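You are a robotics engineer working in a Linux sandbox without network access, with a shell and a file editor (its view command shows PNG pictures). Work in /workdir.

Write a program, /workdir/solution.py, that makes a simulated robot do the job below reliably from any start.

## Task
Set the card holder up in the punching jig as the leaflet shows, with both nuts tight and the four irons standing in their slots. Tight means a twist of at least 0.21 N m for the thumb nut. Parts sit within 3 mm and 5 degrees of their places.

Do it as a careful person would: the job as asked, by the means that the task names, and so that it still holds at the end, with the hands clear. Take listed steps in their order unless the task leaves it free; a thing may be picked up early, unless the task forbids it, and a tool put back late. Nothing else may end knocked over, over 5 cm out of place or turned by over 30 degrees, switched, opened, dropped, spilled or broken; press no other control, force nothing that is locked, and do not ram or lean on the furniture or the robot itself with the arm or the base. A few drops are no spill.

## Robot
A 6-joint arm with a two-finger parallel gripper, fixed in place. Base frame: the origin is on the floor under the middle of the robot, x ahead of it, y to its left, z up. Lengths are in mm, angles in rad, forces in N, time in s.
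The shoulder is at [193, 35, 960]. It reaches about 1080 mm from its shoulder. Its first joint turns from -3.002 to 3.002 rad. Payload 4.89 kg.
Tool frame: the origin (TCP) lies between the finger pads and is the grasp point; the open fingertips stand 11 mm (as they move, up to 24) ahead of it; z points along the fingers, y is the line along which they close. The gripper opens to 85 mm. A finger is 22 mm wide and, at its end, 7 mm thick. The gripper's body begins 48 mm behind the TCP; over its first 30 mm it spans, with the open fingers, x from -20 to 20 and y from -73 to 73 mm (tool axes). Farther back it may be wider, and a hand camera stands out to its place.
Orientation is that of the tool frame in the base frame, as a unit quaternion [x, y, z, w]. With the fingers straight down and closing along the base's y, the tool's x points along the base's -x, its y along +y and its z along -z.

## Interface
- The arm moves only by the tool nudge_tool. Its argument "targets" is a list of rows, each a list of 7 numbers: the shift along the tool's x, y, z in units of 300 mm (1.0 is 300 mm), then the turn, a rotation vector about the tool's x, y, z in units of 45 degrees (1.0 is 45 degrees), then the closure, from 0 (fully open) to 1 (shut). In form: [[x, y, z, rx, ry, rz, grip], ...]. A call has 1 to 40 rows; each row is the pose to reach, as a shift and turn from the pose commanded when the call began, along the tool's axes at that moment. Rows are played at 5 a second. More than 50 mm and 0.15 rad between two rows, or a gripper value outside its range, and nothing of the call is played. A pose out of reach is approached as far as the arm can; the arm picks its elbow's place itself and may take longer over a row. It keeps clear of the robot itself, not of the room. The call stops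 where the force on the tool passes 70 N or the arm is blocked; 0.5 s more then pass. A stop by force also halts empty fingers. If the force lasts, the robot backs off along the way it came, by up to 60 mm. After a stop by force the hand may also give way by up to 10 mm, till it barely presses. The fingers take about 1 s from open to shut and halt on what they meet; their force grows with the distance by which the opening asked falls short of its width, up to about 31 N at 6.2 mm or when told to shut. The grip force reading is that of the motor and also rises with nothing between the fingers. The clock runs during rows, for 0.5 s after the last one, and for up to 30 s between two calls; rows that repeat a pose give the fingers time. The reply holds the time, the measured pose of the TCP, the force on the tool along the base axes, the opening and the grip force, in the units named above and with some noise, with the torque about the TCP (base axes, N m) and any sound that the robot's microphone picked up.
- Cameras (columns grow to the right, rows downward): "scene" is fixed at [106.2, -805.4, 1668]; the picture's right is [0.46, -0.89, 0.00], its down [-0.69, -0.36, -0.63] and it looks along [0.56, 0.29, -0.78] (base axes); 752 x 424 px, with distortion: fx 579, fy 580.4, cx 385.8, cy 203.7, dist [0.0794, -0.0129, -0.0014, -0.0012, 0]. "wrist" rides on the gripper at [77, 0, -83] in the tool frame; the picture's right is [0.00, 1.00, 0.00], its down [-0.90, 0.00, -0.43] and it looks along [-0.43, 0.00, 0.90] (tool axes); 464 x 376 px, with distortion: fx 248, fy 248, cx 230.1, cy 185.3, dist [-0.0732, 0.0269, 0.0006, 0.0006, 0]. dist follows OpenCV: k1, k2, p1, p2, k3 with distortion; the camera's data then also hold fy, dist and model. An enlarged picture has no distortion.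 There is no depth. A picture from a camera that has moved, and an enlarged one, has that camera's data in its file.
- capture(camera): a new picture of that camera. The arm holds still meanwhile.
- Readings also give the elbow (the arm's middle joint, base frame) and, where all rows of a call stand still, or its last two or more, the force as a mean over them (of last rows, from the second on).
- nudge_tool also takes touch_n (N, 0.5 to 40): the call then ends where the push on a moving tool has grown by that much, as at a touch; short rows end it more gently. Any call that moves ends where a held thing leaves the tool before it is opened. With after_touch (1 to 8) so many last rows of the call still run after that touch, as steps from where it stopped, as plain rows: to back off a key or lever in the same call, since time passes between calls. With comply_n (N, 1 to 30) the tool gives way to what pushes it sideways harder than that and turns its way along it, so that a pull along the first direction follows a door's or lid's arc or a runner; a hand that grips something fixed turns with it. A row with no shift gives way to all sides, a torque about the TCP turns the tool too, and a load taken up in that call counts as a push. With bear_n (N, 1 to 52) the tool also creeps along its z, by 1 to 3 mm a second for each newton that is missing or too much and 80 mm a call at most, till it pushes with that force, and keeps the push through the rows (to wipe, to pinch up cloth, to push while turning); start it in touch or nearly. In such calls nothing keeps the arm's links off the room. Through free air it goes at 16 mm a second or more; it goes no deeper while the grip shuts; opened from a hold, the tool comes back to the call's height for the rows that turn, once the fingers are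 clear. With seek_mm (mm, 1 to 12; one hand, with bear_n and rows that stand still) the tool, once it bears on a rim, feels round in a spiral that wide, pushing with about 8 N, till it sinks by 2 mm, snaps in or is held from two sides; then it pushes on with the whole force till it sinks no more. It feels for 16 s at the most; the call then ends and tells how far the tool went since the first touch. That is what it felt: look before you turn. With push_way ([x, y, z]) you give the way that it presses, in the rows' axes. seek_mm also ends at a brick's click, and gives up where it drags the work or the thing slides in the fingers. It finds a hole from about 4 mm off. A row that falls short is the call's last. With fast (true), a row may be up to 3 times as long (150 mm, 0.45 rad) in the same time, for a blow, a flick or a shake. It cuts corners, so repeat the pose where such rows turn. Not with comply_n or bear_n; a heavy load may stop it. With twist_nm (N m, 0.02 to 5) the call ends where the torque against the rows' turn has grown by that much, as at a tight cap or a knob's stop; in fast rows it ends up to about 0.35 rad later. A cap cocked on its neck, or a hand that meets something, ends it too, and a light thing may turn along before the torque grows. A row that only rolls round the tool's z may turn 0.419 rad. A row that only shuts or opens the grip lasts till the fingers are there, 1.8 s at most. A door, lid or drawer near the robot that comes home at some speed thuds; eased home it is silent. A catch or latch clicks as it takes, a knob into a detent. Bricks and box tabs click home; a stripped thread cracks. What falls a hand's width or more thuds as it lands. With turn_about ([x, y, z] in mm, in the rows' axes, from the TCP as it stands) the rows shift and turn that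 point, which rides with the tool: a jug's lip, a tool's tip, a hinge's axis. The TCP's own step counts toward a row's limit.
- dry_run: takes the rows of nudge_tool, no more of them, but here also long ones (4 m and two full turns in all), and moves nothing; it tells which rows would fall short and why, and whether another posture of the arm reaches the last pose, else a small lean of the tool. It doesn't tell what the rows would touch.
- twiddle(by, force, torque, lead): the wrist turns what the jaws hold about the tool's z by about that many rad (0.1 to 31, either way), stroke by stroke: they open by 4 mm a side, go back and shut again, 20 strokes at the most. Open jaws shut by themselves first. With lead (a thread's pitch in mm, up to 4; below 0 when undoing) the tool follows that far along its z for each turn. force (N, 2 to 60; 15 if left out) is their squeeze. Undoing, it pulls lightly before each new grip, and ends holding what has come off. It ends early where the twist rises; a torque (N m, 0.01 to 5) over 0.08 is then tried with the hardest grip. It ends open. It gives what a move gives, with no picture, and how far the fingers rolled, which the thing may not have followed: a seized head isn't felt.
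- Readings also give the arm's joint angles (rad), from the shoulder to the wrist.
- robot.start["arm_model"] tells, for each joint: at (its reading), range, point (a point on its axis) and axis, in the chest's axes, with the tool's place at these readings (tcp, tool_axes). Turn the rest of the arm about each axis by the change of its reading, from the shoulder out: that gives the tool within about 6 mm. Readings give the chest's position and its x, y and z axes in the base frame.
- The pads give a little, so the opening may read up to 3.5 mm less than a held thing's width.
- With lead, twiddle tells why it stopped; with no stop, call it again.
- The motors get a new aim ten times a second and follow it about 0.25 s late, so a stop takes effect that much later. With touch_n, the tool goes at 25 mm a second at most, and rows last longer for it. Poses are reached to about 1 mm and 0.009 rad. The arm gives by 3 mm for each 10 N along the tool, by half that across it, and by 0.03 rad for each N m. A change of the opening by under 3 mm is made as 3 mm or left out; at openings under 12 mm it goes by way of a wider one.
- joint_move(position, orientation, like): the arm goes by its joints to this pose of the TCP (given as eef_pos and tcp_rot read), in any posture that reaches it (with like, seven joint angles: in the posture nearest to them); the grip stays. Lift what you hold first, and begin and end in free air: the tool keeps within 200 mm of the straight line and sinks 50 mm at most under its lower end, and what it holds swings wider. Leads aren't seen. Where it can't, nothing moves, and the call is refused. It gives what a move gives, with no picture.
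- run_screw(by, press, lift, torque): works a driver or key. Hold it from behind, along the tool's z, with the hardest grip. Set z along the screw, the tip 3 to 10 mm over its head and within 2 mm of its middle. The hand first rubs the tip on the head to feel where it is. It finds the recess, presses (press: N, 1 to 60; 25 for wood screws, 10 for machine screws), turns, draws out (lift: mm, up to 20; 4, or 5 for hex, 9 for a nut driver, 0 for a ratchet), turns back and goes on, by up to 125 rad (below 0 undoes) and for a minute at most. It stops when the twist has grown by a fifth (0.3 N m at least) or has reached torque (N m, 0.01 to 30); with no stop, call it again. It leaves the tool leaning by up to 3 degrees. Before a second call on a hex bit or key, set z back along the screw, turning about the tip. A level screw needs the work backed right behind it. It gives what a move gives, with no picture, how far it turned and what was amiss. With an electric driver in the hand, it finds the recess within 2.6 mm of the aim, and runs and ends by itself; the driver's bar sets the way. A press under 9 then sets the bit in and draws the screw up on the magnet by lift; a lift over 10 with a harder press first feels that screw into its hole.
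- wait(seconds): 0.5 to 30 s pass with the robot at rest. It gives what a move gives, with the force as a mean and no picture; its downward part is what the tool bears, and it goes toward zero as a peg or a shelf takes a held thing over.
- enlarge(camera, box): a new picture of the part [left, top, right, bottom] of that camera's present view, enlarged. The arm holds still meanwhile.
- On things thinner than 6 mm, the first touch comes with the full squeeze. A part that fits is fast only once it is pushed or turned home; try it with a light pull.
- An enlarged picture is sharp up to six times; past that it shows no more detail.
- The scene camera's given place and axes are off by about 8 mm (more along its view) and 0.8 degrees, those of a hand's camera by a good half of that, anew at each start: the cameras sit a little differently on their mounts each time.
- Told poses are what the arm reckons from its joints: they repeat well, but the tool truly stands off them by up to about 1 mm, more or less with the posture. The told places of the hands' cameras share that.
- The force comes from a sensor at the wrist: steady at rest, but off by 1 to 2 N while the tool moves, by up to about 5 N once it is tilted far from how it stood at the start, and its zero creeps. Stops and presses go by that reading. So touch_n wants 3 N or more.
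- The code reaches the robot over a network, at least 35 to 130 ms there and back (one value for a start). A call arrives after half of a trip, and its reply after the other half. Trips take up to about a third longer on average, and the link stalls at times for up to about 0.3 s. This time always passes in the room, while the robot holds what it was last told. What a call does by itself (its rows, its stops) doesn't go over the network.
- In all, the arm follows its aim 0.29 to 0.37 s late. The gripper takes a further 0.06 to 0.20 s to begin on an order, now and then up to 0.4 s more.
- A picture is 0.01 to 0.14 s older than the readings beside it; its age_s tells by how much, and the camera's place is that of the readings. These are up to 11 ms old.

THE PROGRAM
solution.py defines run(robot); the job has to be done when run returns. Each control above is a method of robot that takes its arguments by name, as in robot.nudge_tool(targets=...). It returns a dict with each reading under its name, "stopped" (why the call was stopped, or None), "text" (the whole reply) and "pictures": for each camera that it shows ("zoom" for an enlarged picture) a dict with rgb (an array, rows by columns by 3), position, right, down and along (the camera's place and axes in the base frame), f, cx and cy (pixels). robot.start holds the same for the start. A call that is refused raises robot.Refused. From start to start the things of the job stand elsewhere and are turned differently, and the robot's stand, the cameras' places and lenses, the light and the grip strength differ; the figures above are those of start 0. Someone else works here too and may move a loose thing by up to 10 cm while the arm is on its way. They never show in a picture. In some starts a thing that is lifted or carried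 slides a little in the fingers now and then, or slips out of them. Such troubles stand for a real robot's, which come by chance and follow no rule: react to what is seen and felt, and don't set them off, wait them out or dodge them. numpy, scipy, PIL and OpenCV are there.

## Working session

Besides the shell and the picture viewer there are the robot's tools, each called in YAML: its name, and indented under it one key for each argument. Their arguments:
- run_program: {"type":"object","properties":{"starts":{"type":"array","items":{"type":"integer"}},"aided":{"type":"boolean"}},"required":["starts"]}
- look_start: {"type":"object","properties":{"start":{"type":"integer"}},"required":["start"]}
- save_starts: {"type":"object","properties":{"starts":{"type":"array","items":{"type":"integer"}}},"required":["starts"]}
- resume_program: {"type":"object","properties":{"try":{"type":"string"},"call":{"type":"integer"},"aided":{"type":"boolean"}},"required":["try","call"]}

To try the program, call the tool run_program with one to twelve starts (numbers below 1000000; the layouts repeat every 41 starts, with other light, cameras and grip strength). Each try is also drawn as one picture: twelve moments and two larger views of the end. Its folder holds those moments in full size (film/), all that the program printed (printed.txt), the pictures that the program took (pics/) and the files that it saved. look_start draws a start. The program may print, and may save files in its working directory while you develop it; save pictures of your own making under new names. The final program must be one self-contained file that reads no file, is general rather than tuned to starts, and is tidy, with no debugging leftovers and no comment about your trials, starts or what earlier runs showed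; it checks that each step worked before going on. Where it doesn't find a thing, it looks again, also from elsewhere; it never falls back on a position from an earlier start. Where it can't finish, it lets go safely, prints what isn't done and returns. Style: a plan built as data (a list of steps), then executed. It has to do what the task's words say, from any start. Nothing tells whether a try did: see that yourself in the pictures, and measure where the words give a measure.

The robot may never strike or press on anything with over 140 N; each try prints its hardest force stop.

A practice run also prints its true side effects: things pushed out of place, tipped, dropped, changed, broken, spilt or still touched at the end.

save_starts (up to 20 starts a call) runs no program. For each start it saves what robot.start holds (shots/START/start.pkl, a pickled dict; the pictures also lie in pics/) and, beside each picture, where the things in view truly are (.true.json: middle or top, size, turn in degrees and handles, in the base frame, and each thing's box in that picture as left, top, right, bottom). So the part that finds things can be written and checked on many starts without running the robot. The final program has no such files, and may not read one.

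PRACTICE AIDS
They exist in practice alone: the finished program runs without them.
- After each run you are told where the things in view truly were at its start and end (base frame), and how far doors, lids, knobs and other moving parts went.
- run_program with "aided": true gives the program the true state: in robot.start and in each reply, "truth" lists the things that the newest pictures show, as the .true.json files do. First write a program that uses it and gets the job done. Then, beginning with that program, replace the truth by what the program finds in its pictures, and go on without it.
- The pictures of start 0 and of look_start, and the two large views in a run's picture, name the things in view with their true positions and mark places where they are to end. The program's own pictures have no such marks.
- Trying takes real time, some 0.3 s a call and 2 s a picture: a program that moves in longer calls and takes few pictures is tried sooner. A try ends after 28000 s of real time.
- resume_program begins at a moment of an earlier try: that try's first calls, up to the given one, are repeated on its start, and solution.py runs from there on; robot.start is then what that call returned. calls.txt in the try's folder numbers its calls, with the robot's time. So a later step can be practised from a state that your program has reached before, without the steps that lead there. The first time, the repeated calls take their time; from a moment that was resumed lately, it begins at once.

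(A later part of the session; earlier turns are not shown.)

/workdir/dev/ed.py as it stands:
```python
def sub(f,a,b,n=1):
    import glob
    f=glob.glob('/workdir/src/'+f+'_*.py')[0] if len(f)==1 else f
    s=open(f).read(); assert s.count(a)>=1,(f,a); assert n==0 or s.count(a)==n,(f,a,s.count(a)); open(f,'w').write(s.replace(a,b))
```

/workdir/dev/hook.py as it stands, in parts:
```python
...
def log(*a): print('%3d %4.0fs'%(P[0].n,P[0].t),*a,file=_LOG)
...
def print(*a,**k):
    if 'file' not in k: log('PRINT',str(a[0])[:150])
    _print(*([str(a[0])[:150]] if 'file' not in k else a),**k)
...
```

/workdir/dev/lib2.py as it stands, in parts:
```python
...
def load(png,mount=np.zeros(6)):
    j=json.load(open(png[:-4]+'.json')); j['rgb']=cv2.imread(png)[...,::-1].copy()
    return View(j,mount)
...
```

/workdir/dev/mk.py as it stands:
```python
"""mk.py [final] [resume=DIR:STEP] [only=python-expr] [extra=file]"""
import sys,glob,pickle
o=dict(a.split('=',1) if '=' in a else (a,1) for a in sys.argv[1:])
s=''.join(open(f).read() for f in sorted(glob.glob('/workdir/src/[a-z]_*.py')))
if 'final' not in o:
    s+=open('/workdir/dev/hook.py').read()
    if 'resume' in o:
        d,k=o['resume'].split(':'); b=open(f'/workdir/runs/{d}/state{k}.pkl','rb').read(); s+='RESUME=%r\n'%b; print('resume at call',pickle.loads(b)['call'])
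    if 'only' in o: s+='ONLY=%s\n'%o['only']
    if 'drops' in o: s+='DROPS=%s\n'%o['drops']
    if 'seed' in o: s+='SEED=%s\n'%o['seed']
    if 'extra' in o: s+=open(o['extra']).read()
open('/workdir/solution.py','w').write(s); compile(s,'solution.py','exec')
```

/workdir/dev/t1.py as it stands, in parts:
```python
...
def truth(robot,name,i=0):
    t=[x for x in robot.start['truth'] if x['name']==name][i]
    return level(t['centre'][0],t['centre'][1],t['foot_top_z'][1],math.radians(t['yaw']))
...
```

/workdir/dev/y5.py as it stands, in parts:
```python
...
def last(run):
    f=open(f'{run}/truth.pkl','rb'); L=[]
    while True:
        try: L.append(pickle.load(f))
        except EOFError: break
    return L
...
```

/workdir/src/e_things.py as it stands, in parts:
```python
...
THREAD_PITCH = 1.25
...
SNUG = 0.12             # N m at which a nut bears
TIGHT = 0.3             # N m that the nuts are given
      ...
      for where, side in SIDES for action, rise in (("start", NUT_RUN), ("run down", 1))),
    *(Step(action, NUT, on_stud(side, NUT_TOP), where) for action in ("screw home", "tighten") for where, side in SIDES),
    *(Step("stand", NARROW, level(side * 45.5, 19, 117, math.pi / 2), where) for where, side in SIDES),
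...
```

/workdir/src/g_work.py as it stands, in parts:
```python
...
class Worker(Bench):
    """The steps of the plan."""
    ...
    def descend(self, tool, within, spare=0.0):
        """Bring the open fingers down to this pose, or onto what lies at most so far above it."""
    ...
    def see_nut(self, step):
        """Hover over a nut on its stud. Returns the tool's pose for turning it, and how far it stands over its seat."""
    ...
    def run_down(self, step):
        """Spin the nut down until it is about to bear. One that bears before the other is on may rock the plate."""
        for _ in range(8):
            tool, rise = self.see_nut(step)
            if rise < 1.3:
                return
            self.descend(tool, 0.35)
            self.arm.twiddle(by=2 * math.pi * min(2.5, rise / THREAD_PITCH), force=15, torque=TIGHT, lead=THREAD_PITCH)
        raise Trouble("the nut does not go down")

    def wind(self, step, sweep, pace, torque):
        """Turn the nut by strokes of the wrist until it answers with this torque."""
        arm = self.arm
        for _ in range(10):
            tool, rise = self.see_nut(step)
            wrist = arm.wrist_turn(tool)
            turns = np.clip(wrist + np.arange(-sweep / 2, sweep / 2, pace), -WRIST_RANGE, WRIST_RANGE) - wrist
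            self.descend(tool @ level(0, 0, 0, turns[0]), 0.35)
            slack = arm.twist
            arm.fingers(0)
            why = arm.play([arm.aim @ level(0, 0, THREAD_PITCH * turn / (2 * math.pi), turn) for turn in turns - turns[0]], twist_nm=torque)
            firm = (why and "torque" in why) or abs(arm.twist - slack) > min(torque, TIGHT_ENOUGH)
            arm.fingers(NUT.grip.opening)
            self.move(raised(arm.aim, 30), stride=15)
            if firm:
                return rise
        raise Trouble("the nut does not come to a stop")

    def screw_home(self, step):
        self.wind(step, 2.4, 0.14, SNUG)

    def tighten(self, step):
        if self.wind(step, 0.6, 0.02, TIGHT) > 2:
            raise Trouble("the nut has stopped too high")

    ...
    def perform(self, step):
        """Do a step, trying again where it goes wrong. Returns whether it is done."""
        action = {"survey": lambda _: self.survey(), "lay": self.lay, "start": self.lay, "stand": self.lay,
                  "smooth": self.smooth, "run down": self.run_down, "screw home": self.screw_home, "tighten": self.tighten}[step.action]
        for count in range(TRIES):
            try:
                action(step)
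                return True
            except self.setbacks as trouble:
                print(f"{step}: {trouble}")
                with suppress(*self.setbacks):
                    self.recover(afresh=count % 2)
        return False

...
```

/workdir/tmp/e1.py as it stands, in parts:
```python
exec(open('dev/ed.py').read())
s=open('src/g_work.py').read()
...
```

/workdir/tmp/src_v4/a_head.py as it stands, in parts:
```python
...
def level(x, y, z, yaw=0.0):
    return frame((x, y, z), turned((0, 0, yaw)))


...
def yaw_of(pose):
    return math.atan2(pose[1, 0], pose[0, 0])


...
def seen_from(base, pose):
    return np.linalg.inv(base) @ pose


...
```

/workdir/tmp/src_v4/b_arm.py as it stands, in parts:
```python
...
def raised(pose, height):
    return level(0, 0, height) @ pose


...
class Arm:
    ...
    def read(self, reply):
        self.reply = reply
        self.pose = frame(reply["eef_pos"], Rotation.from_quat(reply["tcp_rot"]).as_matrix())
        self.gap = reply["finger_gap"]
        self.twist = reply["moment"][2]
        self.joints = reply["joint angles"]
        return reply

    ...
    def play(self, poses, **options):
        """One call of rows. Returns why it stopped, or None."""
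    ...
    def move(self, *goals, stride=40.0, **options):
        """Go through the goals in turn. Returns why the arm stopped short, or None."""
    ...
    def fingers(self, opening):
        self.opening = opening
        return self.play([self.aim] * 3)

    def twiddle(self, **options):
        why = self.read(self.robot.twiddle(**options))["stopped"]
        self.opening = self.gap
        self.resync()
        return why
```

resume_program:
  try: "039_start86"
  call: 248
  aided: true

```text
start 86: the program ran to its end; ended at 853 s after 135 calls; force stops 0; side effects: none; picture: runs/044_start86/film.png
truly, at the start (base frame, mm): punching jig middle [640.0, -359.0, 775.0], turned -8.0 degrees; punching pad middle [629.0, 50.0, 760.0], turned -85.0 degrees; tan back panel middle [635.0, -75.0, 764.0], turned -89.0 degrees; brown pocket panel middle [642.0, -200.0, 764.0], turned -84.0 degrees; clear guide plate middle [614.0, -593.0, 779.0], turned -91.0 degrees; fibre washer middle [540.0, -546.0, 765.0], turned -91.0 degrees; fibre washer middle [539.0, -596.0, 765.0], turned -91.0 degrees; narrow stitching iron middle [532.0, -736.0, 807.0], turned -91.0 degrees; narrow stitching iron middle [534.0, -646.0, 807.0], turned -91.0 degrees; wide stitching iron middle [531.0, -781.0, 807.0], turned -91.0 degrees; wide stitching iron middle [533.0, -691.0, 807.0], turned -91.0 degrees; thumb nut middle [616.0, -713.0, 770.0], turned -91.0 degrees; thumb nut middle [615.0, -773.0, 770.0], turned -91.0 degrees; leather tray middle [635.0, -75.0, 756.0], turned -87.0 degrees; double-sided tape roll middle [891.0, 106.0, 758.0], turned -90.0 degrees; lining cloth middle [952.0, -6.0, 756.0], its own corners [[790.0, 176.0, 750.0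], [761.0, 20.0, 750.0], [1022.0, -188.0, 751.0], [1117.0, 15.0, 756.0]], 100% lying open
truly, at the end (base frame, mm): punching jig middle [630.0, -359.0, 775.0], turned -8.0 degrees; punching pad middle [631.0, -358.0, 769.0], turned -8.0 degrees; tan back panel middle [632.0, -359.0, 775.0], turned -9.0 degrees; brown pocket panel middle [628.0, -373.0, 777.0], turned -8.0 degrees; clear guide plate middle [630.0, -358.0, 798.0], turned -8.0 degrees; fibre washer middle [574.0, -365.0, 785.0], turned -129.0 degrees; fibre washer middle [682.0, -379.0, 786.0], turned -89.0 degrees; narrow stitching iron middle [532.0, -736.0, 807.0], turned -91.0 degrees; narrow stitching iron middle [534.0, -646.0, 807.0], turned -91.0 degrees; wide stitching iron middle [531.0, -781.0, 807.0], turned -91.0 degrees; wide stitching iron middle [533.0, -691.0, 807.0], turned -91.0 degrees; thumb nut middle [574.0, -365.0, 803.0], turned 103.0 degrees; thumb nut middle [683.0, -380.0, 803.0], turned 37.0 degrees; tape backing scrap middle [938.0, -451.0, 750.0], its own corners [[922.0, -449.0, 750.0], [923.0, -458.0, 750.0], [952.0, -453.0, 750.0], [950.0, -446.0, 750.0]], 100% lying open; pencil middle [974.0, -438.0, 754.0], turned -176.0 degrees; leather tray middle [635.0, -75.0, 756.0], turned -87.0 degrees
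```

```bash
cd /workdir && grep -v "held\|insert\|settle" runs/044_start86/log.txt | cut -c1-170; python3 dev/y7.py 044 2>&1 | tail -40
```

```text
222    0s STEP 9 run down the left thumb nut (real 1s)
226  516s  nut rise 0.4 0.82 0.82 0.76
226  516s STEP 10 start the right thumb nut (real 3s)
226  516s  grasp unease 3.7 lean 0.24 wrist 0.5
229  521s  glance iron tray 0.70 [-4.9 -0.3 0.0 y-0.1 t0.0]
231  523s  found [616.2 -772.8 786.8 y-90.9 t0.0] 0.75 T[-1.2 -0.2 -0.8] y-0 t0
246  547s  placed [1.6 -0.1 0.4 y0.0 t0.0] 0.93 T[-0.7 -0.2 -1.2] y-1 t0
246  547s STEP 11 run down the right thumb nut (real 24s)
250  550s  nut rise 6.6 0.84 0.84 0.80
258  624s  nut rise 3.6 0.76 0.76 0.78
266  698s  nut rise 0.2 0.79 0.72 0.72
266  698s STEP 12 screw home the left thumb nut (real 237s)
270  702s  nut rise 1.7 0.75 0.75 0.80
274  714s    MOMENT [-0.01, 0.09, 0.03] 27.6 44.3
280  721s  nut rise 0.9 0.73 0.73 0.73
292  746s    MOMENT [0.18, 0.32, 0.04] 27.2 45.3
299  755s  nut rise 0.6 0.74 0.72 0.74
304  768s    MOMENT [-0.07, 0.1, -0.1] 28.0 44.9
309  775s  nut rise -0.0 0.84 0.84 0.84
316  788s    STOP nudge_tool stopped in row 3: the torque grew by the amount asked; the commanded p [584.2, -364.8, 830.8]
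316  788s    MOMENT [0.1, 0.01, -0.26] 26.8 44.6
318  792s STEP 13 screw home the right thumb nut (real 396s)
321  796s  glance punching jig 0.68 [-2.7 -0.6 40.1 y0.0 t0.0]
322  796s  nut rise 1.7 0.78 0.78 0.78
328  809s    STOP nudge_tool stopped in row 5: the torque grew by the amount asked; the commanded p [689.7, -380.2, 832.6]
328  809s    MOMENT [0.06, 0.19, -0.33] 27.2 44.7
330  812s STEP 14 tighten the left thumb nut (real 459s)
333  816s  glance punching jig 0.65 [-6.6 -1.5 40.1 y0.5 t0.0]
337  818s  nut rise 0.5 0.89 0.89 0.86
341  829s    STOP nudge_tool stopped in row 12: the torque grew by the amount asked; the commanded  [575.0, -364.4, 830.7]
341  829s    MOMENT [-0.05, 0.2, -0.05] 27.2 45.6
343  832s STEP 15 tighten the right thumb nut (real 482s)
347  835s  nut rise 1.3 0.73 0.73 0.79
354  847s    STOP nudge_tool stopped in row 4: the torque grew by the amount asked; the commanded p [683.0, -378.9, 832.5]
354  847s    MOMENT [0.08, 0.15, -0.3] 28.0 44.8
357  853s END real 500s
/044_start86 
   S9 (L-84/4) 
   S10 (L-84/4 R-99/10) 
   S11 (L-84/4 R81/7) (L-84/4 R-99/4) 
   S12 M0.03 (L140/4 R-99/4) M0.04 (L2/3 R-99/4) M-0.1 (L73/3 R119/4) (L73/3 R112/4) !r3 M-0.26 
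   S13 (L73/3 R46/3) !r5 M-0.33 
   S14 (L103/3 R37/3) !r12 M-0.05 
   S15 !r4 M-0.3
```

```bash
cd /workdir && cat dev/y6.py; python3 - <<'EOF'
import pickle
f=open('runs/044_start86/truth.pkl','rb')
try:
    while True:
        n,T=pickle.load(f)
        if n>=262:
            print(n,' | '.join('%s%s y%.0f t%s'%(t['name'].split()[-1][:4],[round(c,1) for c in t['centre']],t['yaw'],t.get('tilt')) for t in T if any(w in t['name'] for w in('jig','nut','washer','plate','pocket')) and t['centre'][2]>772))
except EOFError: pass
print(T[0])
EOF
ls runs/044_start86/pics | tail -30
```

```text
import pickle,sys
f=open(f'/workdir/runs/{sys.argv[1]}/truth.pkl','rb'); L=[]
while True:
    try: L.append(pickle.load(f))
    except EOFError: break
for n,T in L:
    if int(sys.argv[2])<=n<=int(sys.argv[3]): print(n,[(t['name'][-6:],t['centre'],t['yaw'],t.get('tilt')) for t in T if any(w in t['name'] for w in sys.argv[4:])])
265 jig[640.0, -359.0, 775.0] y-8 t0 | pane[638.0, -374.0, 777.0] y-8 t0 | plat[640.0, -359.0, 798.0] y-8 t0 | wash[584.0, -365.0, 786.0] y-128 t0 | wash[692.0, -381.0, 786.0] y-90 t0 | nut[584.0, -365.0, 804.0] y-84 t0 | nut[692.0, -381.0, 804.0] y-99 t0
266 jig[640.0, -359.0, 775.0] y-8 t0 | pane[638.0, -374.0, 777.0] y-8 t0 | plat[640.0, -359.0, 798.0] y-8 t0 | wash[584.0, -365.0, 786.0] y-128 t0 | wash[692.0, -381.0, 786.0] y-90 t0 | nut[584.0, -365.0, 804.0] y-84 t0 | nut[692.0, -381.0, 804.0] y-99 t0
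269 jig[640.0, -359.0, 775.0] y-8 t0 | pane[638.0, -374.0, 777.0] y-8 t0 | plat[640.0, -359.0, 798.0] y-8 t0 | wash[584.0, -365.0, 786.0] y-128 t0 | wash[692.0, -381.0, 786.0] y-90 t0 | nut[584.0, -365.0, 804.0] y-84 t0 | nut[692.0, -381.0, 804.0] y-99 t0
270 jig[640.0, -359.0, 775.0] y-8 t0 | pane[638.0, -374.0, 777.0] y-8 t0 | plat[640.0, -359.0, 798.0] y-8 t0 | wash[584.0, -365.0, 786.0] y-128 t0 | wash[692.0, -381.0, 786.0] y-90 t0 | nut[584.0, -365.0, 804.0] y-84 t0 | nut[692.0, -381.0, 804.0] y-99 t0
279 jig[640.0, -359.0, 775.0] y-8 t0 | pane[638.0, -374.0, 777.0] y-8 t0 | plat[640.0, -359.0, 798.0] y-8 t0 | wash[584.0, -365.0, 786.0] y-128 t0 | wash[692.0, -381.0, 786.0] y-90 t0 | nut[584.0, -365.0, 804.0] y140 t0 | nut[692.0, -381.0, 804.0] y-99 t0
280 jig[640.0, -359.0, 775.0] y-8 t0 | pane[638.0, -374.0, 777.0] y-8 t0 | plat[640.0, -359.0, 798.0] y-8 t0 | wash[584.0, -365.0, 786.0] y-128 t0 | wash[692.0, -381.0, 786.0] y-90 t0 | nut[584.0, -365.0, 804.0] y140 t0 | nut[692.0, -381.0, 804.0] y-99 t0
298 jig[640.0, -359.0, 775.0] y-8 t0 | pane[638.0, -374.0, 777.0] y-8 t0 | plat[640.0, -359.0, 798.0] y-8 t0 | wash[584.0, -365.0, 786.0] y-128 t0 | wash[692.0, -381.0, 786.0] y-90 t0 | nut[584.0, -365.0, 803.0] y2 t0 | nut[692.0, -381.0, 804.0] y-99 t0
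299 jig[640.0, -359.0, 775.0] y-8 t0 | pane[638.0, -374.0, 777.0] y-8 t0 | plat[640.0, -359.0, 798.0] y-8 t0 | wash[584.0, -365.0, 786.0] y-128 t0 | wash[692.0, -381.0, 786.0] y-90 t0 | nut[584.0, -365.0, 803.0] y2 t0 | nut[692.0, -381.0, 804.0] y-99 t0
308 jig[640.0, -359.0, 775.0] y-8 t0 | pane[638.0, -374.0, 777.0] y-8 t1 | plat[640.0, -359.0, 798.0] y-8 t1 | wash[584.0, -365.0, 785.0] y-128 t1 | wash[692.0, -380.0, 786.0] y-90 t1 | nut[584.0, -365.0, 803.0] y73 t1 | nut[692.0, -381.0, 804.0] y119 t0
309 jig[640.0, -359.0, 775.0] y-8 t0 | pane[638.0, -374.0, 777.0] y-8 t1 | plat[640.0, -359.0, 798.0] y-8 t1 | wash[584.0, -365.0, 785.0] y-129 t1 | wash[692.0, -380.0, 786.0] y-90 t1 | nut[584.0, -365.0, 803.0] y73 t1 | nut[692.0, -381.0, 804.0] y112 t0
321 jig[638.0, -359.0, 775.0] y-9 t0 | pane[635.0, -374.0, 777.0] y-8 t1 | plat[637.0, -359.0, 798.0] y-8 t0 | wash[581.0, -365.0, 785.0] y-129 t0 | wash[689.0, -380.0, 786.0] y-90 t0 | nut[581.0, -365.0, 803.0] y73 t0 | nut[690.0, -381.0, 803.0] y46 t0
322 jig[638.0, -359.0, 775.0] y-9 t0 | pane[635.0, -374.0, 777.0] y-8 t1 | plat[637.0, -359.0, 798.0] y-8 t0 | wash[581.0, -365.0, 785.0] y-129 t0 | wash[689.0, -380.0, 786.0] y-90 t0 | nut[581.0, -365.0, 803.0] y73 t0 | nut[690.0, -381.0, 803.0] y46 t0
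333 jig[630.0, -359.0, 775.0] y-8 t0 | pane[628.0, -373.0, 777.0] y-8 t0 | plat[630.0, -358.0, 798.0] y-8 t0 | wash[574.0, -365.0, 785.0] y-129 t0 | wash[682.0, -379.0, 786.0] y-89 t0 | nut[574.0, -365.0, 803.0] y103 t0 | nut[683.0, -380.0, 803.0] y37 t0
336 jig[630.0, -359.0, 775.0] y-8 t0 | pane[628.0, -373.0, 777.0] y-8 t0 | plat[630.0, -358.0, 798.0] y-8 t0 | wash[574.0, -365.0, 785.0] y-129 t0 | wash[682.0, -379.0, 786.0] y-89 t0 | nut[574.0, -365.0, 803.0] y103 t0 | nut[683.0, -380.0, 803.0] y37 t0
337 jig[630.0, -359.0, 775.0] y-8 t0 | pane[628.0, -373.0, 777.0] y-8 t0 | plat[630.0, -358.0, 798.0] y-8 t0 | wash[574.0, -365.0, 785.0] y-129 t0 | wash[682.0, -379.0, 786.0] y-89 t0 | nut[574.0, -365.0, 803.0] y103 t0 | nut[683.0, -380.0, 803.0] y37 t0
346 jig[630.0, -359.0, 775.0] y-8 t0 | pane[628.0, -373.0, 777.0] y-8 t0 | plat[630.0, -358.0, 798.0] y-8 t0 | wash[574.0, -365.0, 785.0] y-129 t0 | wash[682.0, -379.0, 786.0] y-89 t0 | nut[574.0, -365.0, 803.0] y103 t0 | nut[683.0, -380.0, 803.0] y37 t0
347 jig[630.0, -359.0, 775.0] y-8 t0 | pane[628.0, -373.0, 777.0] y-8 t0 | plat[630.0, -358.0, 798.0] y-8 t0 | wash[574.0, -365.0, 785.0] y-129 t0 | wash[682.0, -379.0, 786.0] y-89 t0 | nut[574.0, -365.0, 803.0] y103 t0 | nut[683.0, -380.0, 803.0] y37 t0
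{'name': 'punching jig', 'centre': [630.0, -359.0, 775.0], 'size': [170.0, 110.0, 50.0], 'yaw': -8.0, 'tilt': 0, 'foot_top_z': [750.0, 800.0]}
340_zoom.json
340_zoom.png
341_zoom.json
341_zoom.png
350_zoom.json
350_zoom.png
351_zoom.json
351_zoom.png
370_zoom.json
370_zoom.png
371_zoom.json
371_zoom.png
381_zoom.json
381_zoom.png
382_zoom.json
382_zoom.png
394_zoom.json
394_zoom.png
395_zoom.json
395_zoom.png
407_zoom.json
407_zoom.png
410_zoom.json
410_zoom.png
411_zoom.json
411_zoom.png
420_zoom.json
420_zoom.png
421_zoom.json
421_zoom.png
```

View /workdir/runs/044_start86/film.png

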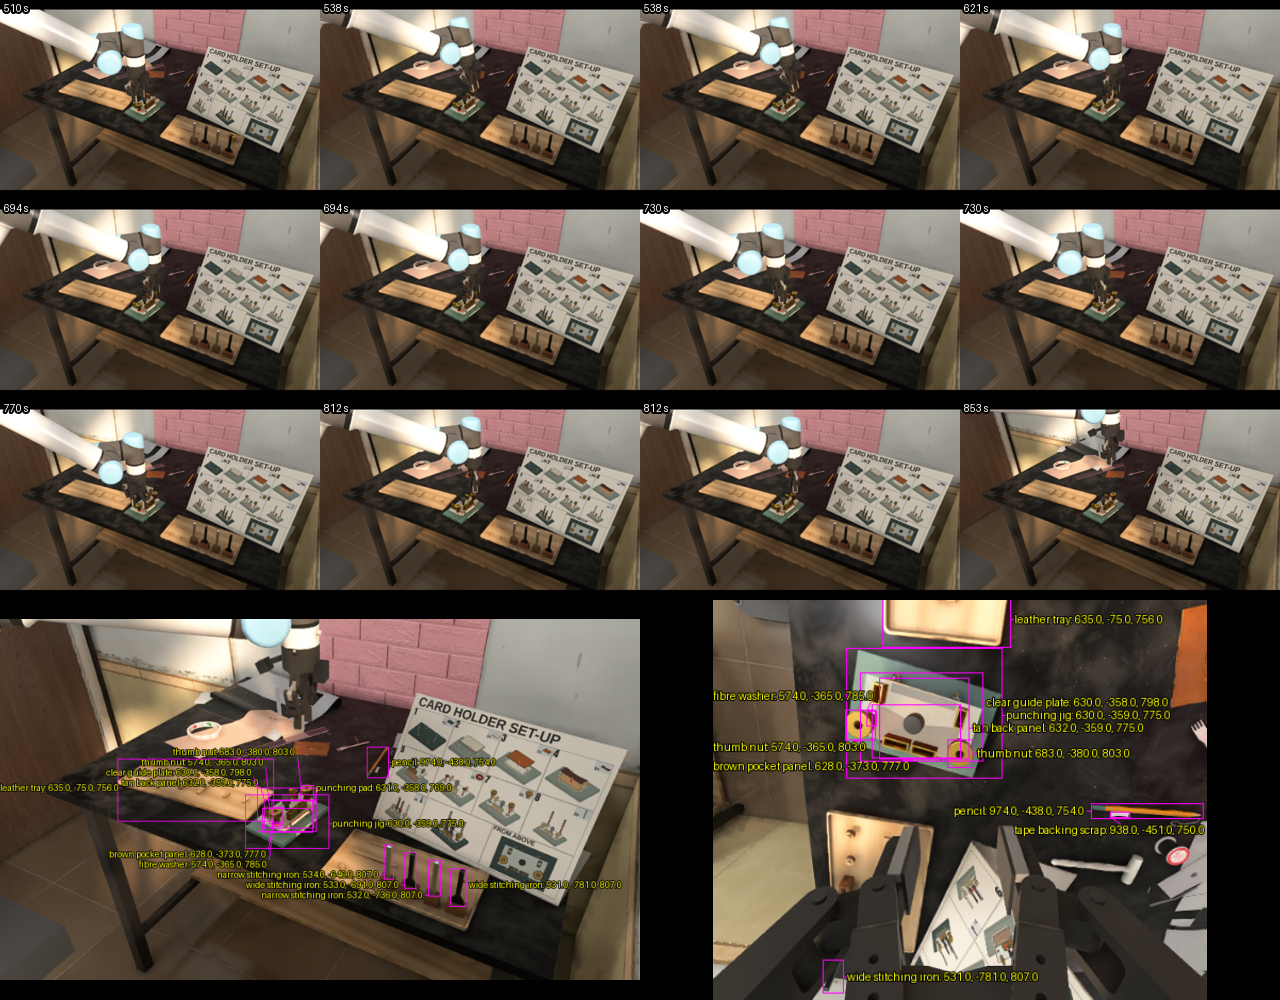

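```bash
cd /workdir && cat dev/y7.py; for r in 036 039 031 030; do python3 dev/y7.py $r 2>&1 | cut -c1-260; done | head -150
```

```text
import pickle,sys,glob,re,numpy as np
for run in sorted(sum([glob.glob(f'/workdir/runs/{r}_start*') for r in sys.argv[1:]],[])):
    f=open(f'{run}/truth.pkl','rb'); L=[]
    while True:
        try: L.append(pickle.load(f))
        except EOFError: break
    ev=[]
    for l in open(run+'/log.txt'):
        m=re.match(r' *(\d+) .*STEP (\d+)',l)
        if m and 9<=int(m.group(2))<=16: ev.append((int(m.group(1))+.1,'\n   S'+m.group(2)))
        m=re.match(r' *(\d+) .*STOP twiddle (.{14})',l)
        if m: ev.append((int(m.group(1)),'<'+m.group(2)[4:]+'>'))
        m=re.match(r' *(\d+) .*MOMENT \[.*, (\S+)\] 2',l)
        if m: ev.append((int(m.group(1)),'M'+m.group(2)))
        m=re.match(r' *(\d+) .*STOP nudge_tool stopped in row (\d+): the torque',l)
        if m: ev.append((int(m.group(1))-.1,'!r'+m.group(2)))
    first=None;prev=None;n9=min(n for n,e in ev)
    for n,T in L:
        nuts=[t for t in T if t['name']=='thumb nut' and 800<t['centre'][2]<812]
        if not nuts or n<n9: continue
        if first is None: first=np.array(nuts[0]['centre'][:2])
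        nuts.sort(key=lambda t:np.linalg.norm(first-t['centre'][:2]))
        s='('+' '.join('%s%d/%d'%('LR'[int(np.linalg.norm(first-t['centre'][:2])>60)],t['yaw'],t['centre'][2]-800) for t in nuts)+')'
        if s!=prev: ev.append((n,s))
        prev=s
    print(run[-12:],*[e for n,e in sorted(ev)])
036_start101 
   S9 (L-35/10) (L146/7) (L-35/4) <twist at t> (L-70/3) 
   S10 (L-70/3 R-35/10) 
   S11 (L-69/3 R146/7) (L-69/3 R-34/4) <twist at t> (L-66/3 R-52/3) 
   S12 !r3 M-0.23 
   S13 !r18 M-0.1 
   S14 (L-66/3 R-53/3) 
   S15 
   S16
/036_start82 
   S9 (L-110/10) (L70/7) (L-110/4) <twist at t> (L-142/3) 
   S10 (L-142/3 R-111/10) 
   S11 (L-142/3 R71/7) (L-142/3 R-110/4) <twist at t> (L-140/3 R-125/3) 
   S12 !r4 M-0.04 
   S13 !r15 M-0.05 
   S14 
   S15 
   S16
/036_start84 
   S9 (L-98/10) (L82/7) (L-98/4) <twist at t> (L-131/3) 
   S10 (L-131/3 R-67/10) 
   S11 (L-130/3 R113/7) (L-130/3 R-68/4) <twist at t> (L-127/3 R-83/3) 
   S12 !r3 M-0.12 
   S13 !r17 M-0.08 
   S14 (L-127/3 R-84/3) 
   S15 
   S16
/036_start85 
   S9 (L-47/10) (L133/7) (L-47/4) <twist at t> (L-78/3) 
   S10 (L-78/3 R-55/10) 
   S11 (L-78/3 R126/7) (L-78/3 R-54/4) <twist at t> (L-74/3 R-69/3) 
   S12 !r3 M-0.08 
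   S13 (L-75/3 R-69/3) !r3 M-0.2 
   S14 
   S15 
   S16
/036_start88 
   S9 (L-24/10) (L156/7) (L-25/4) <twist at t> (L-55/3) 
   S10 (L-55/3 R6/10) 
   S11 (L-55/3 R-175/7) (L-55/3 R6/4) <twist at t> (L-47/3 R-11/3) 
   S12 !r3 M-0.17 
   S13 !r18 M0.03 
   S14 (L-46/3 R-11/3) 
   S15 
   S16
/036_start89 
   S9 (L-15/10) (L165/7) (L-14/4) <twist at t> (L-46/3) 
   S10 (L-46/3 R-15/10) 
   S11 (L-46/3 R165/7) (L-46/3 R-15/4) <twist at t> (L-41/3 R-26/3) 
   S12 M0.35 
   S13 (L-42/3 R-26/3) !r12 M-0.05 
   S14 
   S15 
   S16
/036_start91 
   S9 (L-14/10) (L165/7) (L-15/4) <twist at t> (L-44/3) 
   S10 (L-44/3 R15/10) 
   S11 (L-44/3 R-165/7) (L-44/3 R16/4) <twist at t> (L-39/3 R5/3) 
   S12 !r2 M-0.14 
   S13 (L-39/3 R6/3) !r10 M-0.2 
   S14 (L-39/3 R5/3) 
   S15 
   S16
/036_start98 
   S9 (L30/10) (L-149/7) (L31/4) <twist at t> (L-2/3) 
   S10 (L-2/3 R46/10) 
   S11 (L-2/3 R-134/7) (L-1/3 R45/4) <twist at t> (L2/3 R25/3) 
   S12 !r3 M-0.15 
   S13 !r6 M-0.33 
   S14 
   S15 
   S16
/039_start83 
   S9 (L-15/10) (L165/7) (L-15/4) <twist at t> (L-50/3) 
   S10 (L-50/3 R-15/10) 
   S11 (L-50/3 R164/7) (L-50/3 R-15/4) <twist at t> (L-48/3 R-27/3) 
   S12 !r4 M-0.11 
   S13 (L-48/3 R-26/3) !r13 M0.02 
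   S14 (L-48/3 R-27/3) 
   S15 
   S16
/039_start86 
   S9 (L-84/10) (L97/7) (L-84/4) <grip shut > (L58/2) 
   S10 (L57/2 R-112/10) 
   S11 (L58/2 R68/7) (L102/3 R-122/4) <twist at t> (L148/3 R-18/3) 
   S12 !r3 M0.12 
   S13 (L164/3 R27/3) (L165/3 R27/3) M0.11 (L-167/3 R-8/3) M0.17 (L-167/3 R-41/3) !r18 M-0.18 
   S14 (L-167/3 R-54/3) 
   S15 (L-166/3 R-53/3) 
   S16
/039_start87 
   S9 (L-113/10) (L68/7) (L-113/4) <twist at t> (L-145/3) 
   S10 (L-145/3 R-83/10) 
   S11 (L-145/3 R98/7) (L-145/3 R-83/4) <twist at t> (L-142/3 R-104/3) 
   S12 !r3 M-0.1 
   S13 !r21 M-0.12 
   S14 (L-142/3 R-105/3) 
   S15 
   S16
/039_start90 
   S9 (L85/10) (L-95/7) (L84/4) <twist at t> (L55/3) 
   S10 (L55/3 R85/10) 
   S11 (L55/3 R-95/7) (L55/3 R85/4) <twist at t> (L60/3 R73/3) 
   S12 !r26 M0.03 
   S13 (L59/3 R73/3) !r13 M-0.04 
   S14 
   S15 
   S16
/039_start93 
   S9 (L-89/10) (L91/7) (L-89/4) <twist at t> (L-120/3) 
   S10 (L-120/3 R-74/10) 
   S11 (L-120/3 R106/7) (L-120/3 R-73/4) <twist at t> (L-114/3 R-87/3) 
   S12 !r4 M-0.14 
   S13 !r3 M-0.02 
   S14 
   S15 
   S16
/039_start94 
   S9 (L-6/10) (L173/7) (L-7/4) <twist at t> (L-37/3) 
   S10 (L-37/3 R-6/10) 
   S11 (L-37/3 R174/7) (L-37/3 R-6/4) <twist at t> (L-29/3 R-20/3) 
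   S12 !r3 M-0.11 
   S13 !r15 M-0.12 
   S14 
   S15 
   S16
/039_start95 
   S9 (L-15/10) (L165/7) (L-15/4) <twist at t> (L-47/3) 
   S10 (L-46/3 R-14/10) 
   S11 (L-46/3 R165/7) (L-46/3 R-15/4) <twist at t> (L-43/3 R-25/3) 
   S12 M0.32 
   S13 !r12 M-0.11 
   S14 
   S15 
   S16
/039_start96 
   S9 (L-94/10) (L86/7) (L-94/4) <twist at t> (L-127/3) 
   S10 (L-127/3 R-108/10) 
   S11 (L-127/3 R72/7) (L-126/3 R-107/4) <twist at t> (L-119/3 R-123/3) 
   S12 !r3 M-0.12 
   S13 !r3 M-0.13 
   S14 
   S15 
   S16
/031_start15 
   S13 
   S14 
   S15 
   S16
/031_start17 
```

```bash
cd /workdir && python3 - <<'EOF'
import pickle,glob,math,numpy as np
for d in sorted(glob.glob('runs/036_*')+glob.glob('runs/039_*')):
    f=open(d+'/truth.pkl','rb'); L=[]
    while True:
        try: L.append(pickle.load(f))
        except EOFError: break
    n0=pickle.load(open(d+'/state9.pkl','rb'))['call']
    T=[T for n,T in L if n>=n0][0]
    j=[t for t in T if 'jig' in t['name']][0]; a=math.radians(j['yaw'])
    R=np.array([[math.cos(a),math.sin(a)],[-math.sin(a),math.cos(a)]])
    out=[]
    for t in T:
        if any(w in t['name'] for w in('pad','back','pocket','plate','washer')) and np.linalg.norm(np.subtract(t['centre'],j['centre']))<70:
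            out.append('%s(%.1f,%.1f,%d,y%d,t%s)'%(t['name'].split()[1][:4],*(R@np.subtract(t['centre'],j['centre'])[:2]),t['centre'][2],(t['yaw']-j['yaw']+90)%180-90,t.get('tilt')))
    print(d[5:],*out)
EOF
```

```text
036_start101 pad(0.0,0.0,769,y0,t0) back(0.0,0.0,775,y0,t0) pock(1.0,-14.5,777,y0,t0) guid(-0.3,0.9,798,y0,t0) wash(-54.3,-14.5,785,y60,t0) wash(54.2,-14.3,785,y61,t0)
036_start82 pad(0.0,0.0,769,y0,t0) back(1.0,0.1,775,y0,t0) pock(-0.8,-14.1,777,y0,t0) guid(0.0,0.0,798,y0,t0) wash(-54.1,-12.8,785,y75,t0) wash(54.5,-14.3,785,y-65,t0)
036_start84 pad(0.0,0.0,769,y0,t0) back(0.0,0.0,775,y0,t0) pock(0.2,-13.2,777,y-1,t0) guid(0.0,0.0,798,y0,t0) wash(-54.4,-13.6,785,y60,t0) wash(54.5,-14.7,785,y75,t0)
036_start85 pad(-0.5,-0.9,769,y0,t0) back(0.0,0.0,775,y-1,t0) pock(-0.8,-14.3,777,y0,t0) guid(0.0,0.0,798,y0,t0) wash(-54.5,-13.0,785,y60,t0) wash(53.8,-13.9,785,y60,t0)
036_start88 pad(-1.0,-0.2,769,y0,t0) back(-1.0,-0.2,775,y0,t0) pock(-0.8,-14.3,777,y0,t0) guid(-1.1,0.8,798,y0,t0) wash(-55.5,-13.9,785,y59,t0) wash(54.0,-14.7,785,y60,t0)
036_start89 pad(0.0,0.0,769,y0,t0) back(0.0,0.0,775,y0,t0) pock(-1.0,-15.0,777,y0,t0) guid(-1.0,0.0,798,y0,t0) wash(-54.0,-14.0,785,y59,t0) wash(54.0,-15.0,785,y59,t0)
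036_start91 pad(0.0,1.0,769,y0,t0) back(0.0,0.0,775,y0,t0) pock(-0.0,-14.0,777,y0,t0) guid(1.0,-0.0,798,y0,t0) wash(-54.0,-14.0,785,y61,t0) wash(55.0,-14.0,785,y60,t0)
036_start98 pad(0.7,-0.7,769,y0,t0) back(0.7,0.7,775,y0,t0) pock(-0.0,-14.1,777,y0,t0) guid(0.7,-0.7,798,y0,t0) wash(-53.7,-14.1,785,y72,t0) wash(54.4,-14.8,785,y61,t0)
039_start83 pad(0.0,0.0,769,y0,t0) back(0.0,1.0,775,y0,t0) pock(-1.0,-14.0,777,y0,t0) guid(0.0,1.0,798,y0,t0) wash(-55.0,-14.0,785,y60,t0) wash(54.0,-14.0,785,y60,t0)
039_start86 pad(0.0,0.0,769,y0,t0) back(-0.2,1.0,775,y0,t0) pock(0.4,-15.1,777,y1,t0) guid(0.2,-1.0,798,y0,t0) wash(-54.4,-14.7,785,y61,t0) wash(54.6,-12.6,785,y-90,t0)
039_start87 pad(1.0,0.1,769,y0,t0) back(0.0,0.0,775,y0,t1) pock(0.1,-15.1,776,y0,t1) guid(0.1,-1.0,798,y0,t1) wash(-54.6,-13.7,786,y60,t1) wash(55.4,-13.4,785,y-90,t1)
039_start90 pad(-1.0,0.2,769,y1,t0) back(0.0,0.0,775,y0,t0) pock(-0.2,-14.1,777,y0,t0) guid(0.0,0.0,798,y0,t0) wash(-55.0,-14.6,785,y61,t0) wash(54.5,-13.7,785,y60,t0)
039_start93 pad(0.0,0.0,769,y0,t0) back(0.0,0.0,775,y0,t0) pock(-1.0,-14.3,777,y0,t0) guid(0.0,0.0,798,y0,t0) wash(-54.8,-13.4,785,y60,t0) wash(54.4,-13.5,785,y60,t0)
039_start94 pad(0.0,0.0,769,y0,t0) back(-1.0,0.2,775,y0,t1) pock(-0.4,-15.1,776,y0,t1) guid(-0.2,-1.0,798,y0,t1) wash(-55.0,-14.6,785,y60,t1) wash(54.4,-14.7,786,y60,t1)
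039_start95 pad(0.0,0.0,769,y0,t0) back(0.0,1.0,775,y0,t0) pock(-0.0,-15.0,777,y0,t0) guid(0.0,1.0,798,y0,t0) wash(-54.0,-14.0,785,y60,t0) wash(55.0,-15.0,785,y60,t0)
039_start96 pad(-0.3,0.9,769,y0,t0) back(0.0,0.0,775,y-1,t0) pock(-0.3,-13.9,777,y-1,t0) guid(-1.3,0.6,798,y0,t0) wash(-55.6,-13.9,785,y60,t0) wash(54.2,-14.3,785,y60,t0)
```

```bash
cd /workdir && cat > tmp/x_curve.py <<'EOF'

def _tighten(self, step):
    arm=self.arm
    tool,rise=self.see_nut(step); self.descend(tool@level(0,0,0,-.3),.35); arm.play([arm.aim]*3); slack=arm.twist
    def yaws():
        T=self.robot.enlarge(camera="wrist",box=[0,0,464,376])['truth']
        return ' '.join('%d'%t['yaw'] for t in T if ('nut' in t['name'] or 'jig' in t['name']))
    log('slack',slack,yaws())
    arm.fingers(0); log('shut','%.2f'%(arm.twist-slack),arm.gap,yaws())
    start=arm.aim
    for k in range(1,27):
        arm.play([start@level(0,0,0,.03*k)]*3)
        log(k,'%.2f'%(arm.twist-slack),arm.gap,'tool %.1f'%math.degrees(yaw_of(seen_from(start,arm.pose))),yaws() if k%2==0 else '')
        if abs(arm.twist-slack)>.6: break
    arm.fingers(40); log('open','%.2f'%(arm.twist-slack),yaws())
    self.move(raised(arm.aim,30),stride=15)
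Worker.tighten=_tighten
EOF
python3 dev/mk.py resume=039_start93:12 only='[14,15]' extra=tmp/x_curve.py
```

```text
resume at call 307
```

resume_program:
  try: "039_start93"
  call: 307
  aided: true

```text
start 93: the program ran to its end; ended at 912 s after 107 calls; force stops 0; side effects: none; picture: runs/045_start93/film.png
truly, at the start (base frame, mm): punching jig middle [705.0, -237.0, 775.0], turned 16.0 degrees; punching pad middle [598.0, 209.0, 760.0], turned -95.0 degrees; tan back panel middle [583.0, 85.0, 764.0], turned -99.0 degrees; brown pocket panel middle [567.0, -39.0, 764.0], turned -94.0 degrees; clear guide plate middle [620.0, -420.0, 779.0], turned -92.0 degrees; fibre washer middle [546.0, -373.0, 765.0], turned -92.0 degrees; fibre washer middle [545.0, -423.0, 765.0], turned -92.0 degrees; narrow stitching iron middle [537.0, -563.0, 807.0], turned -92.0 degrees; narrow stitching iron middle [539.0, -473.0, 807.0], turned -92.0 degrees; wide stitching iron middle [535.0, -608.0, 807.0], turned -92.0 degrees; wide stitching iron middle [538.0, -518.0, 807.0], turned -92.0 degrees; thumb nut middle [621.0, -540.0, 770.0], turned -92.0 degrees; thumb nut middle [620.0, -600.0, 770.0], turned -92.0 degrees; iron tray middle [588.0, -489.0, 765.0], turned -92.0 degrees
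truly, at the end (base frame, mm): punching jig middle [705.0, -237.0, 775.0], turned 16.0 degrees; punching pad middle [705.0, -236.0, 769.0], turned -165.0 degrees; tan back panel middle [705.0, -237.0, 775.0], turned -165.0 degrees; brown pocket panel middle [708.0, -251.0, 777.0], turned 16.0 degrees; clear guide plate middle [705.0, -237.0, 798.0], turned 16.0 degrees; fibre washer middle [656.0, -265.0, 785.0], turned -104.0 degrees; fibre washer middle [761.0, -235.0, 785.0], turned -103.0 degrees; narrow stitching iron middle [537.0, -563.0, 807.0], turned -92.0 degrees; narrow stitching iron middle [539.0, -473.0, 807.0], turned -92.0 degrees; wide stitching iron middle [535.0, -608.0, 807.0], turned -92.0 degrees; wide stitching iron middle [538.0, -518.0, 807.0], turned -92.0 degrees; thumb nut middle [656.0, -265.0, 803.0], turned -115.0 degrees; thumb nut middle [761.0, -235.0, 803.0], turned -91.0 degrees; tape backing scrap middle [938.0, -301.0, 750.0], its own corners [[922.0, -299.0, 750.0], [923.0, -308.0, 750.0], [952.0, -303.0, 750.0], [950.0, -296.0, 750.0]], 100% lying open; pencil middle [974.0, -288.0, 754.0], turned -176.0 degrees; mallet middle [931.0, -396.0, 757.0], turned -177.0 degrees
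```

```bash
cd /workdir && cat runs/045_start93/log.txt | cut -c1-120
```

```text
307    0s STEP 14 tighten the left thumb nut (real 881s)
311  805s  nut rise 0.8 0.89 0.89 0.89
315  811s slack 0.01 16 -114 -87
317  813s shut -0.04 28.1 16 -114 -87
318  815s 1 0.16 28.1 tool 1.6 
320  816s 2 0.14 27.5 tool 3.2 16 -114 -87
321  818s 3 0.09 27.5 tool 4.8 
323  819s 4 -0.01 27.5 tool 6.9 16 -114 -87
324  820s 5 0.00 27.3 tool 8.5 
326  822s 6 0.11 27.3 tool 9.9 16 -114 -87
327  823s 7 0.22 26.7 tool 11.7 
329  825s 8 0.31 27.3 tool 13.4 16 -114 -87
330  826s 9 0.35 27.3 tool 14.9 
332  827s 10 0.38 27.5 tool 16.5 16 -114 -87
333  829s 11 0.30 27.5 tool 18.2 
335  830s 12 0.29 27.5 tool 20.3 16 -115 -87
336  832s 13 0.20 27.5 tool 22.0 
338  833s 14 0.26 28.1 tool 23.5 16 -115 -87
339  835s 15 0.22 28.1 tool 25.2 
341  836s 16 0.16 28.1 tool 27.2 16 -115 -87
342  838s 17 0.18 28.1 tool 28.9 
344  839s 18 0.14 28.1 tool 30.8 16 -115 -87
345  840s 19 0.17 28.1 tool 32.3 
347  842s 20 0.11 27.5 tool 34.2 16 -115 -87
348  843s 21 0.10 27.5 tool 36.0 
350  845s 22 0.05 27.5 tool 37.7 16 -115 -87
351  846s 23 0.02 27.3 tool 39.4 
353  848s 24 0.12 27.3 tool 41.0 16 -115 -87
354  849s 25 0.22 26.7 tool 42.4 
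356  850s 26 0.31 27.3 tool 44.2 16 -115 -87
358  852s open 0.02 16 -115 -87
359  854s STEP 15 tighten the right thumb nut (real 1008s)
363  857s  nut rise 0.6 0.73 0.76 0.76
369  866s slack 0.0 16 -115 -87
371  868s shut 0.00 28.1 16 -115 -87
372  870s 1 0.22 28.1 tool 1.4 
374  871s 2 0.19 28.1 tool 3.2 16 -115 -87
375  872s 3 0.18 28.1 tool 5.0 
377  874s 4 0.16 27.5 tool 6.9 16 -115 -87
378  875s 5 0.12 27.5 tool 8.3 
380  877s 6 0.05 27.5 tool 10.1 16 -115 -87
381  878s 7 0.05 27.3 tool 12.0 
383  880s 8 0.15 27.3 tool 13.5 16 -115 -87
384  881s 9 0.22 26.7 tool 15.3 
386  882s 10 0.30 27.3 tool 17.0 16 -115 -88
387  884s 11 0.30 27.3 tool 18.7 
389  885s 12 0.31 27.3 tool 20.4 16 -115 -89
390  887s 13 0.29 27.5 tool 22.0 
392  888s 14 0.31 27.5 tool 23.6 16 -115 -89
393  890s 15 0.25 27.5 tool 25.3 
395  891s 16 0.26 27.5 tool 27.1 16 -115 -90
396  892s 17 0.26 28.1 tool 28.8 
398  894s 18 0.25 28.1 tool 30.6 16 -115 -90
399  895s 19 0.21 28.1 tool 32.4 
401  897s 20 0.20 28.1 tool 34.2 16 -115 -91
402  898s 21 0.18 28.1 tool 36.1 
404  900s 22 0.16 28.1 tool 37.7 16 -115 -91
405  901s 23 0.07 27.5 tool 39.5 
407  902s 24 0.08 27.5 tool 41.1 16 -115 -91
408  904s 25 0.07 27.5 tool 43.1 
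410  905s 26 0.00 27.3 tool 44.7 16 -115 -91
412  907s open 0.03 16 -115 -91
414  912s END real 1142s
```

```bash
cd /workdir && cat > tmp/e2.py <<'EOF'
exec(open('dev/ed.py').read())
sub('g','''            if rise < 1.3:
                return
            self.descend(tool, 0.35)
            self.arm.twiddle(by=2 * math.pi * min(2.5, rise / THREAD_PITCH), force=15, torque=TIGHT, lead=THREAD_PITCH)''',
'''            if rise < 2 * THREAD_PITCH:
                return
            self.descend(tool, 0.35)
            self.arm.twiddle(by=2 * math.pi * min(2.5, rise / THREAD_PITCH - 0.6), force=15, torque=TIGHT, lead=THREAD_PITCH)''')
sub('g','''        """Turn the nut by strokes of the wrist until it answers with this torque."""''',
'''        """Turn the nut by strokes of the wrist until it answers with this torque. Returns how far over its seat it stood last."""''')
sub('g','''    def tighten(self, step):
        if self.wind(step, 0.6, 0.02, TIGHT) > 2:''','''    def tighten(self, step):
        """The pads hold best just past a flat of the knurl, so a stroke is longer than from one flat to the next."""
        if self.wind(step, 0.7, 0.02, TIGHT) > 3:''')
sub('g','''"smooth": self.smooth, "run down": self.run_down, "screw home": self.screw_home, "tighten": self.tighten}[step.action]''',
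'''"smooth": self.smooth, "run down": self.run_down, "screw home": self.screw_home,
                  "tighten": self.tighten, "retighten": self.tighten}[step.action]''')
sub('e','''for action in ("screw home", "tighten") for''','''for action in ("screw home", "tighten", "retighten") for''')
EOF
python3 tmp/e2.py && python3 dev/mk.py && grep -h MOMENT runs/03[69]_*/log.txt | awk '{print $NF}' | sort -n | awk '{a[NR]=$1} END{print a[1],a[5],a[10],a[int(NR/2)],a[NR]}'; for d in runs/03[69]_*; do echo $d $(grep MOMENT $d/log.txt | tail -1 | awk '{print $NF}'); done; cat dev/sum.py
```

```text
0.0 0.0 0.0 24.8 45.3
runs/036_start101 37.7
runs/036_start82 31.5
runs/036_start84 35.8
runs/036_start85 37.9
runs/036_start88 32.8
runs/036_start89 30.0
runs/036_start91 42.8
runs/036_start98 37.7
runs/039_start83 36.5
runs/039_start86 45.3
runs/039_start87 27.1
runs/039_start90 32.1
runs/039_start93 27.9
runs/039_start94 35.6
runs/039_start95 25.2
runs/039_start96 26.0
"""sum.py RUN : only the unusual lines of each log"""
import sys,glob,re
for f in sorted(glob.glob(f'/workdir/runs/{sys.argv[1]}_start*/log.txt')):
    print('==',f.split('/')[-2]); step=''; 
    for l in open(f):
        l=l.rstrip(); m=re.search(r'STEP (\d+)',l)
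        if m: step=m.group(1); continue
        odd=any(w in l for w in('PRINT','NOT FOUND','study','leads','glance','SLID','put down','SOUND','left the tool','END','DROP'))
        m=re.search(r'insert short (\S+)',l); odd|=bool(m and float(m.group(1))>3.2)
        m=re.search(r'(found|placed) \[.*?\] (\S+)',l); odd|=bool(m and float(m.group(2))<.62)
        m=re.search(r'steady\[.*?\](\S+) slid\[.*?\](\S+)',l); odd|=bool(m and max(float(m.group(1)),float(m.group(2)))<.55)
        m=re.search(r'unease (\S+)',l); odd|=bool(m and float(m.group(1))>7)
        if odd: print(step,l[:165])
```

```bash
cd /workdir && python3 - <<'EOF'
exec(open('dev/ed.py').read())
sub('g','self.wind(step, 2.4, 0.14, SNUG)','self.wind(step, 2.4, 0.1, SNUG)')
EOF
python3 dev/mk.py && nproc
```

```text
2
```

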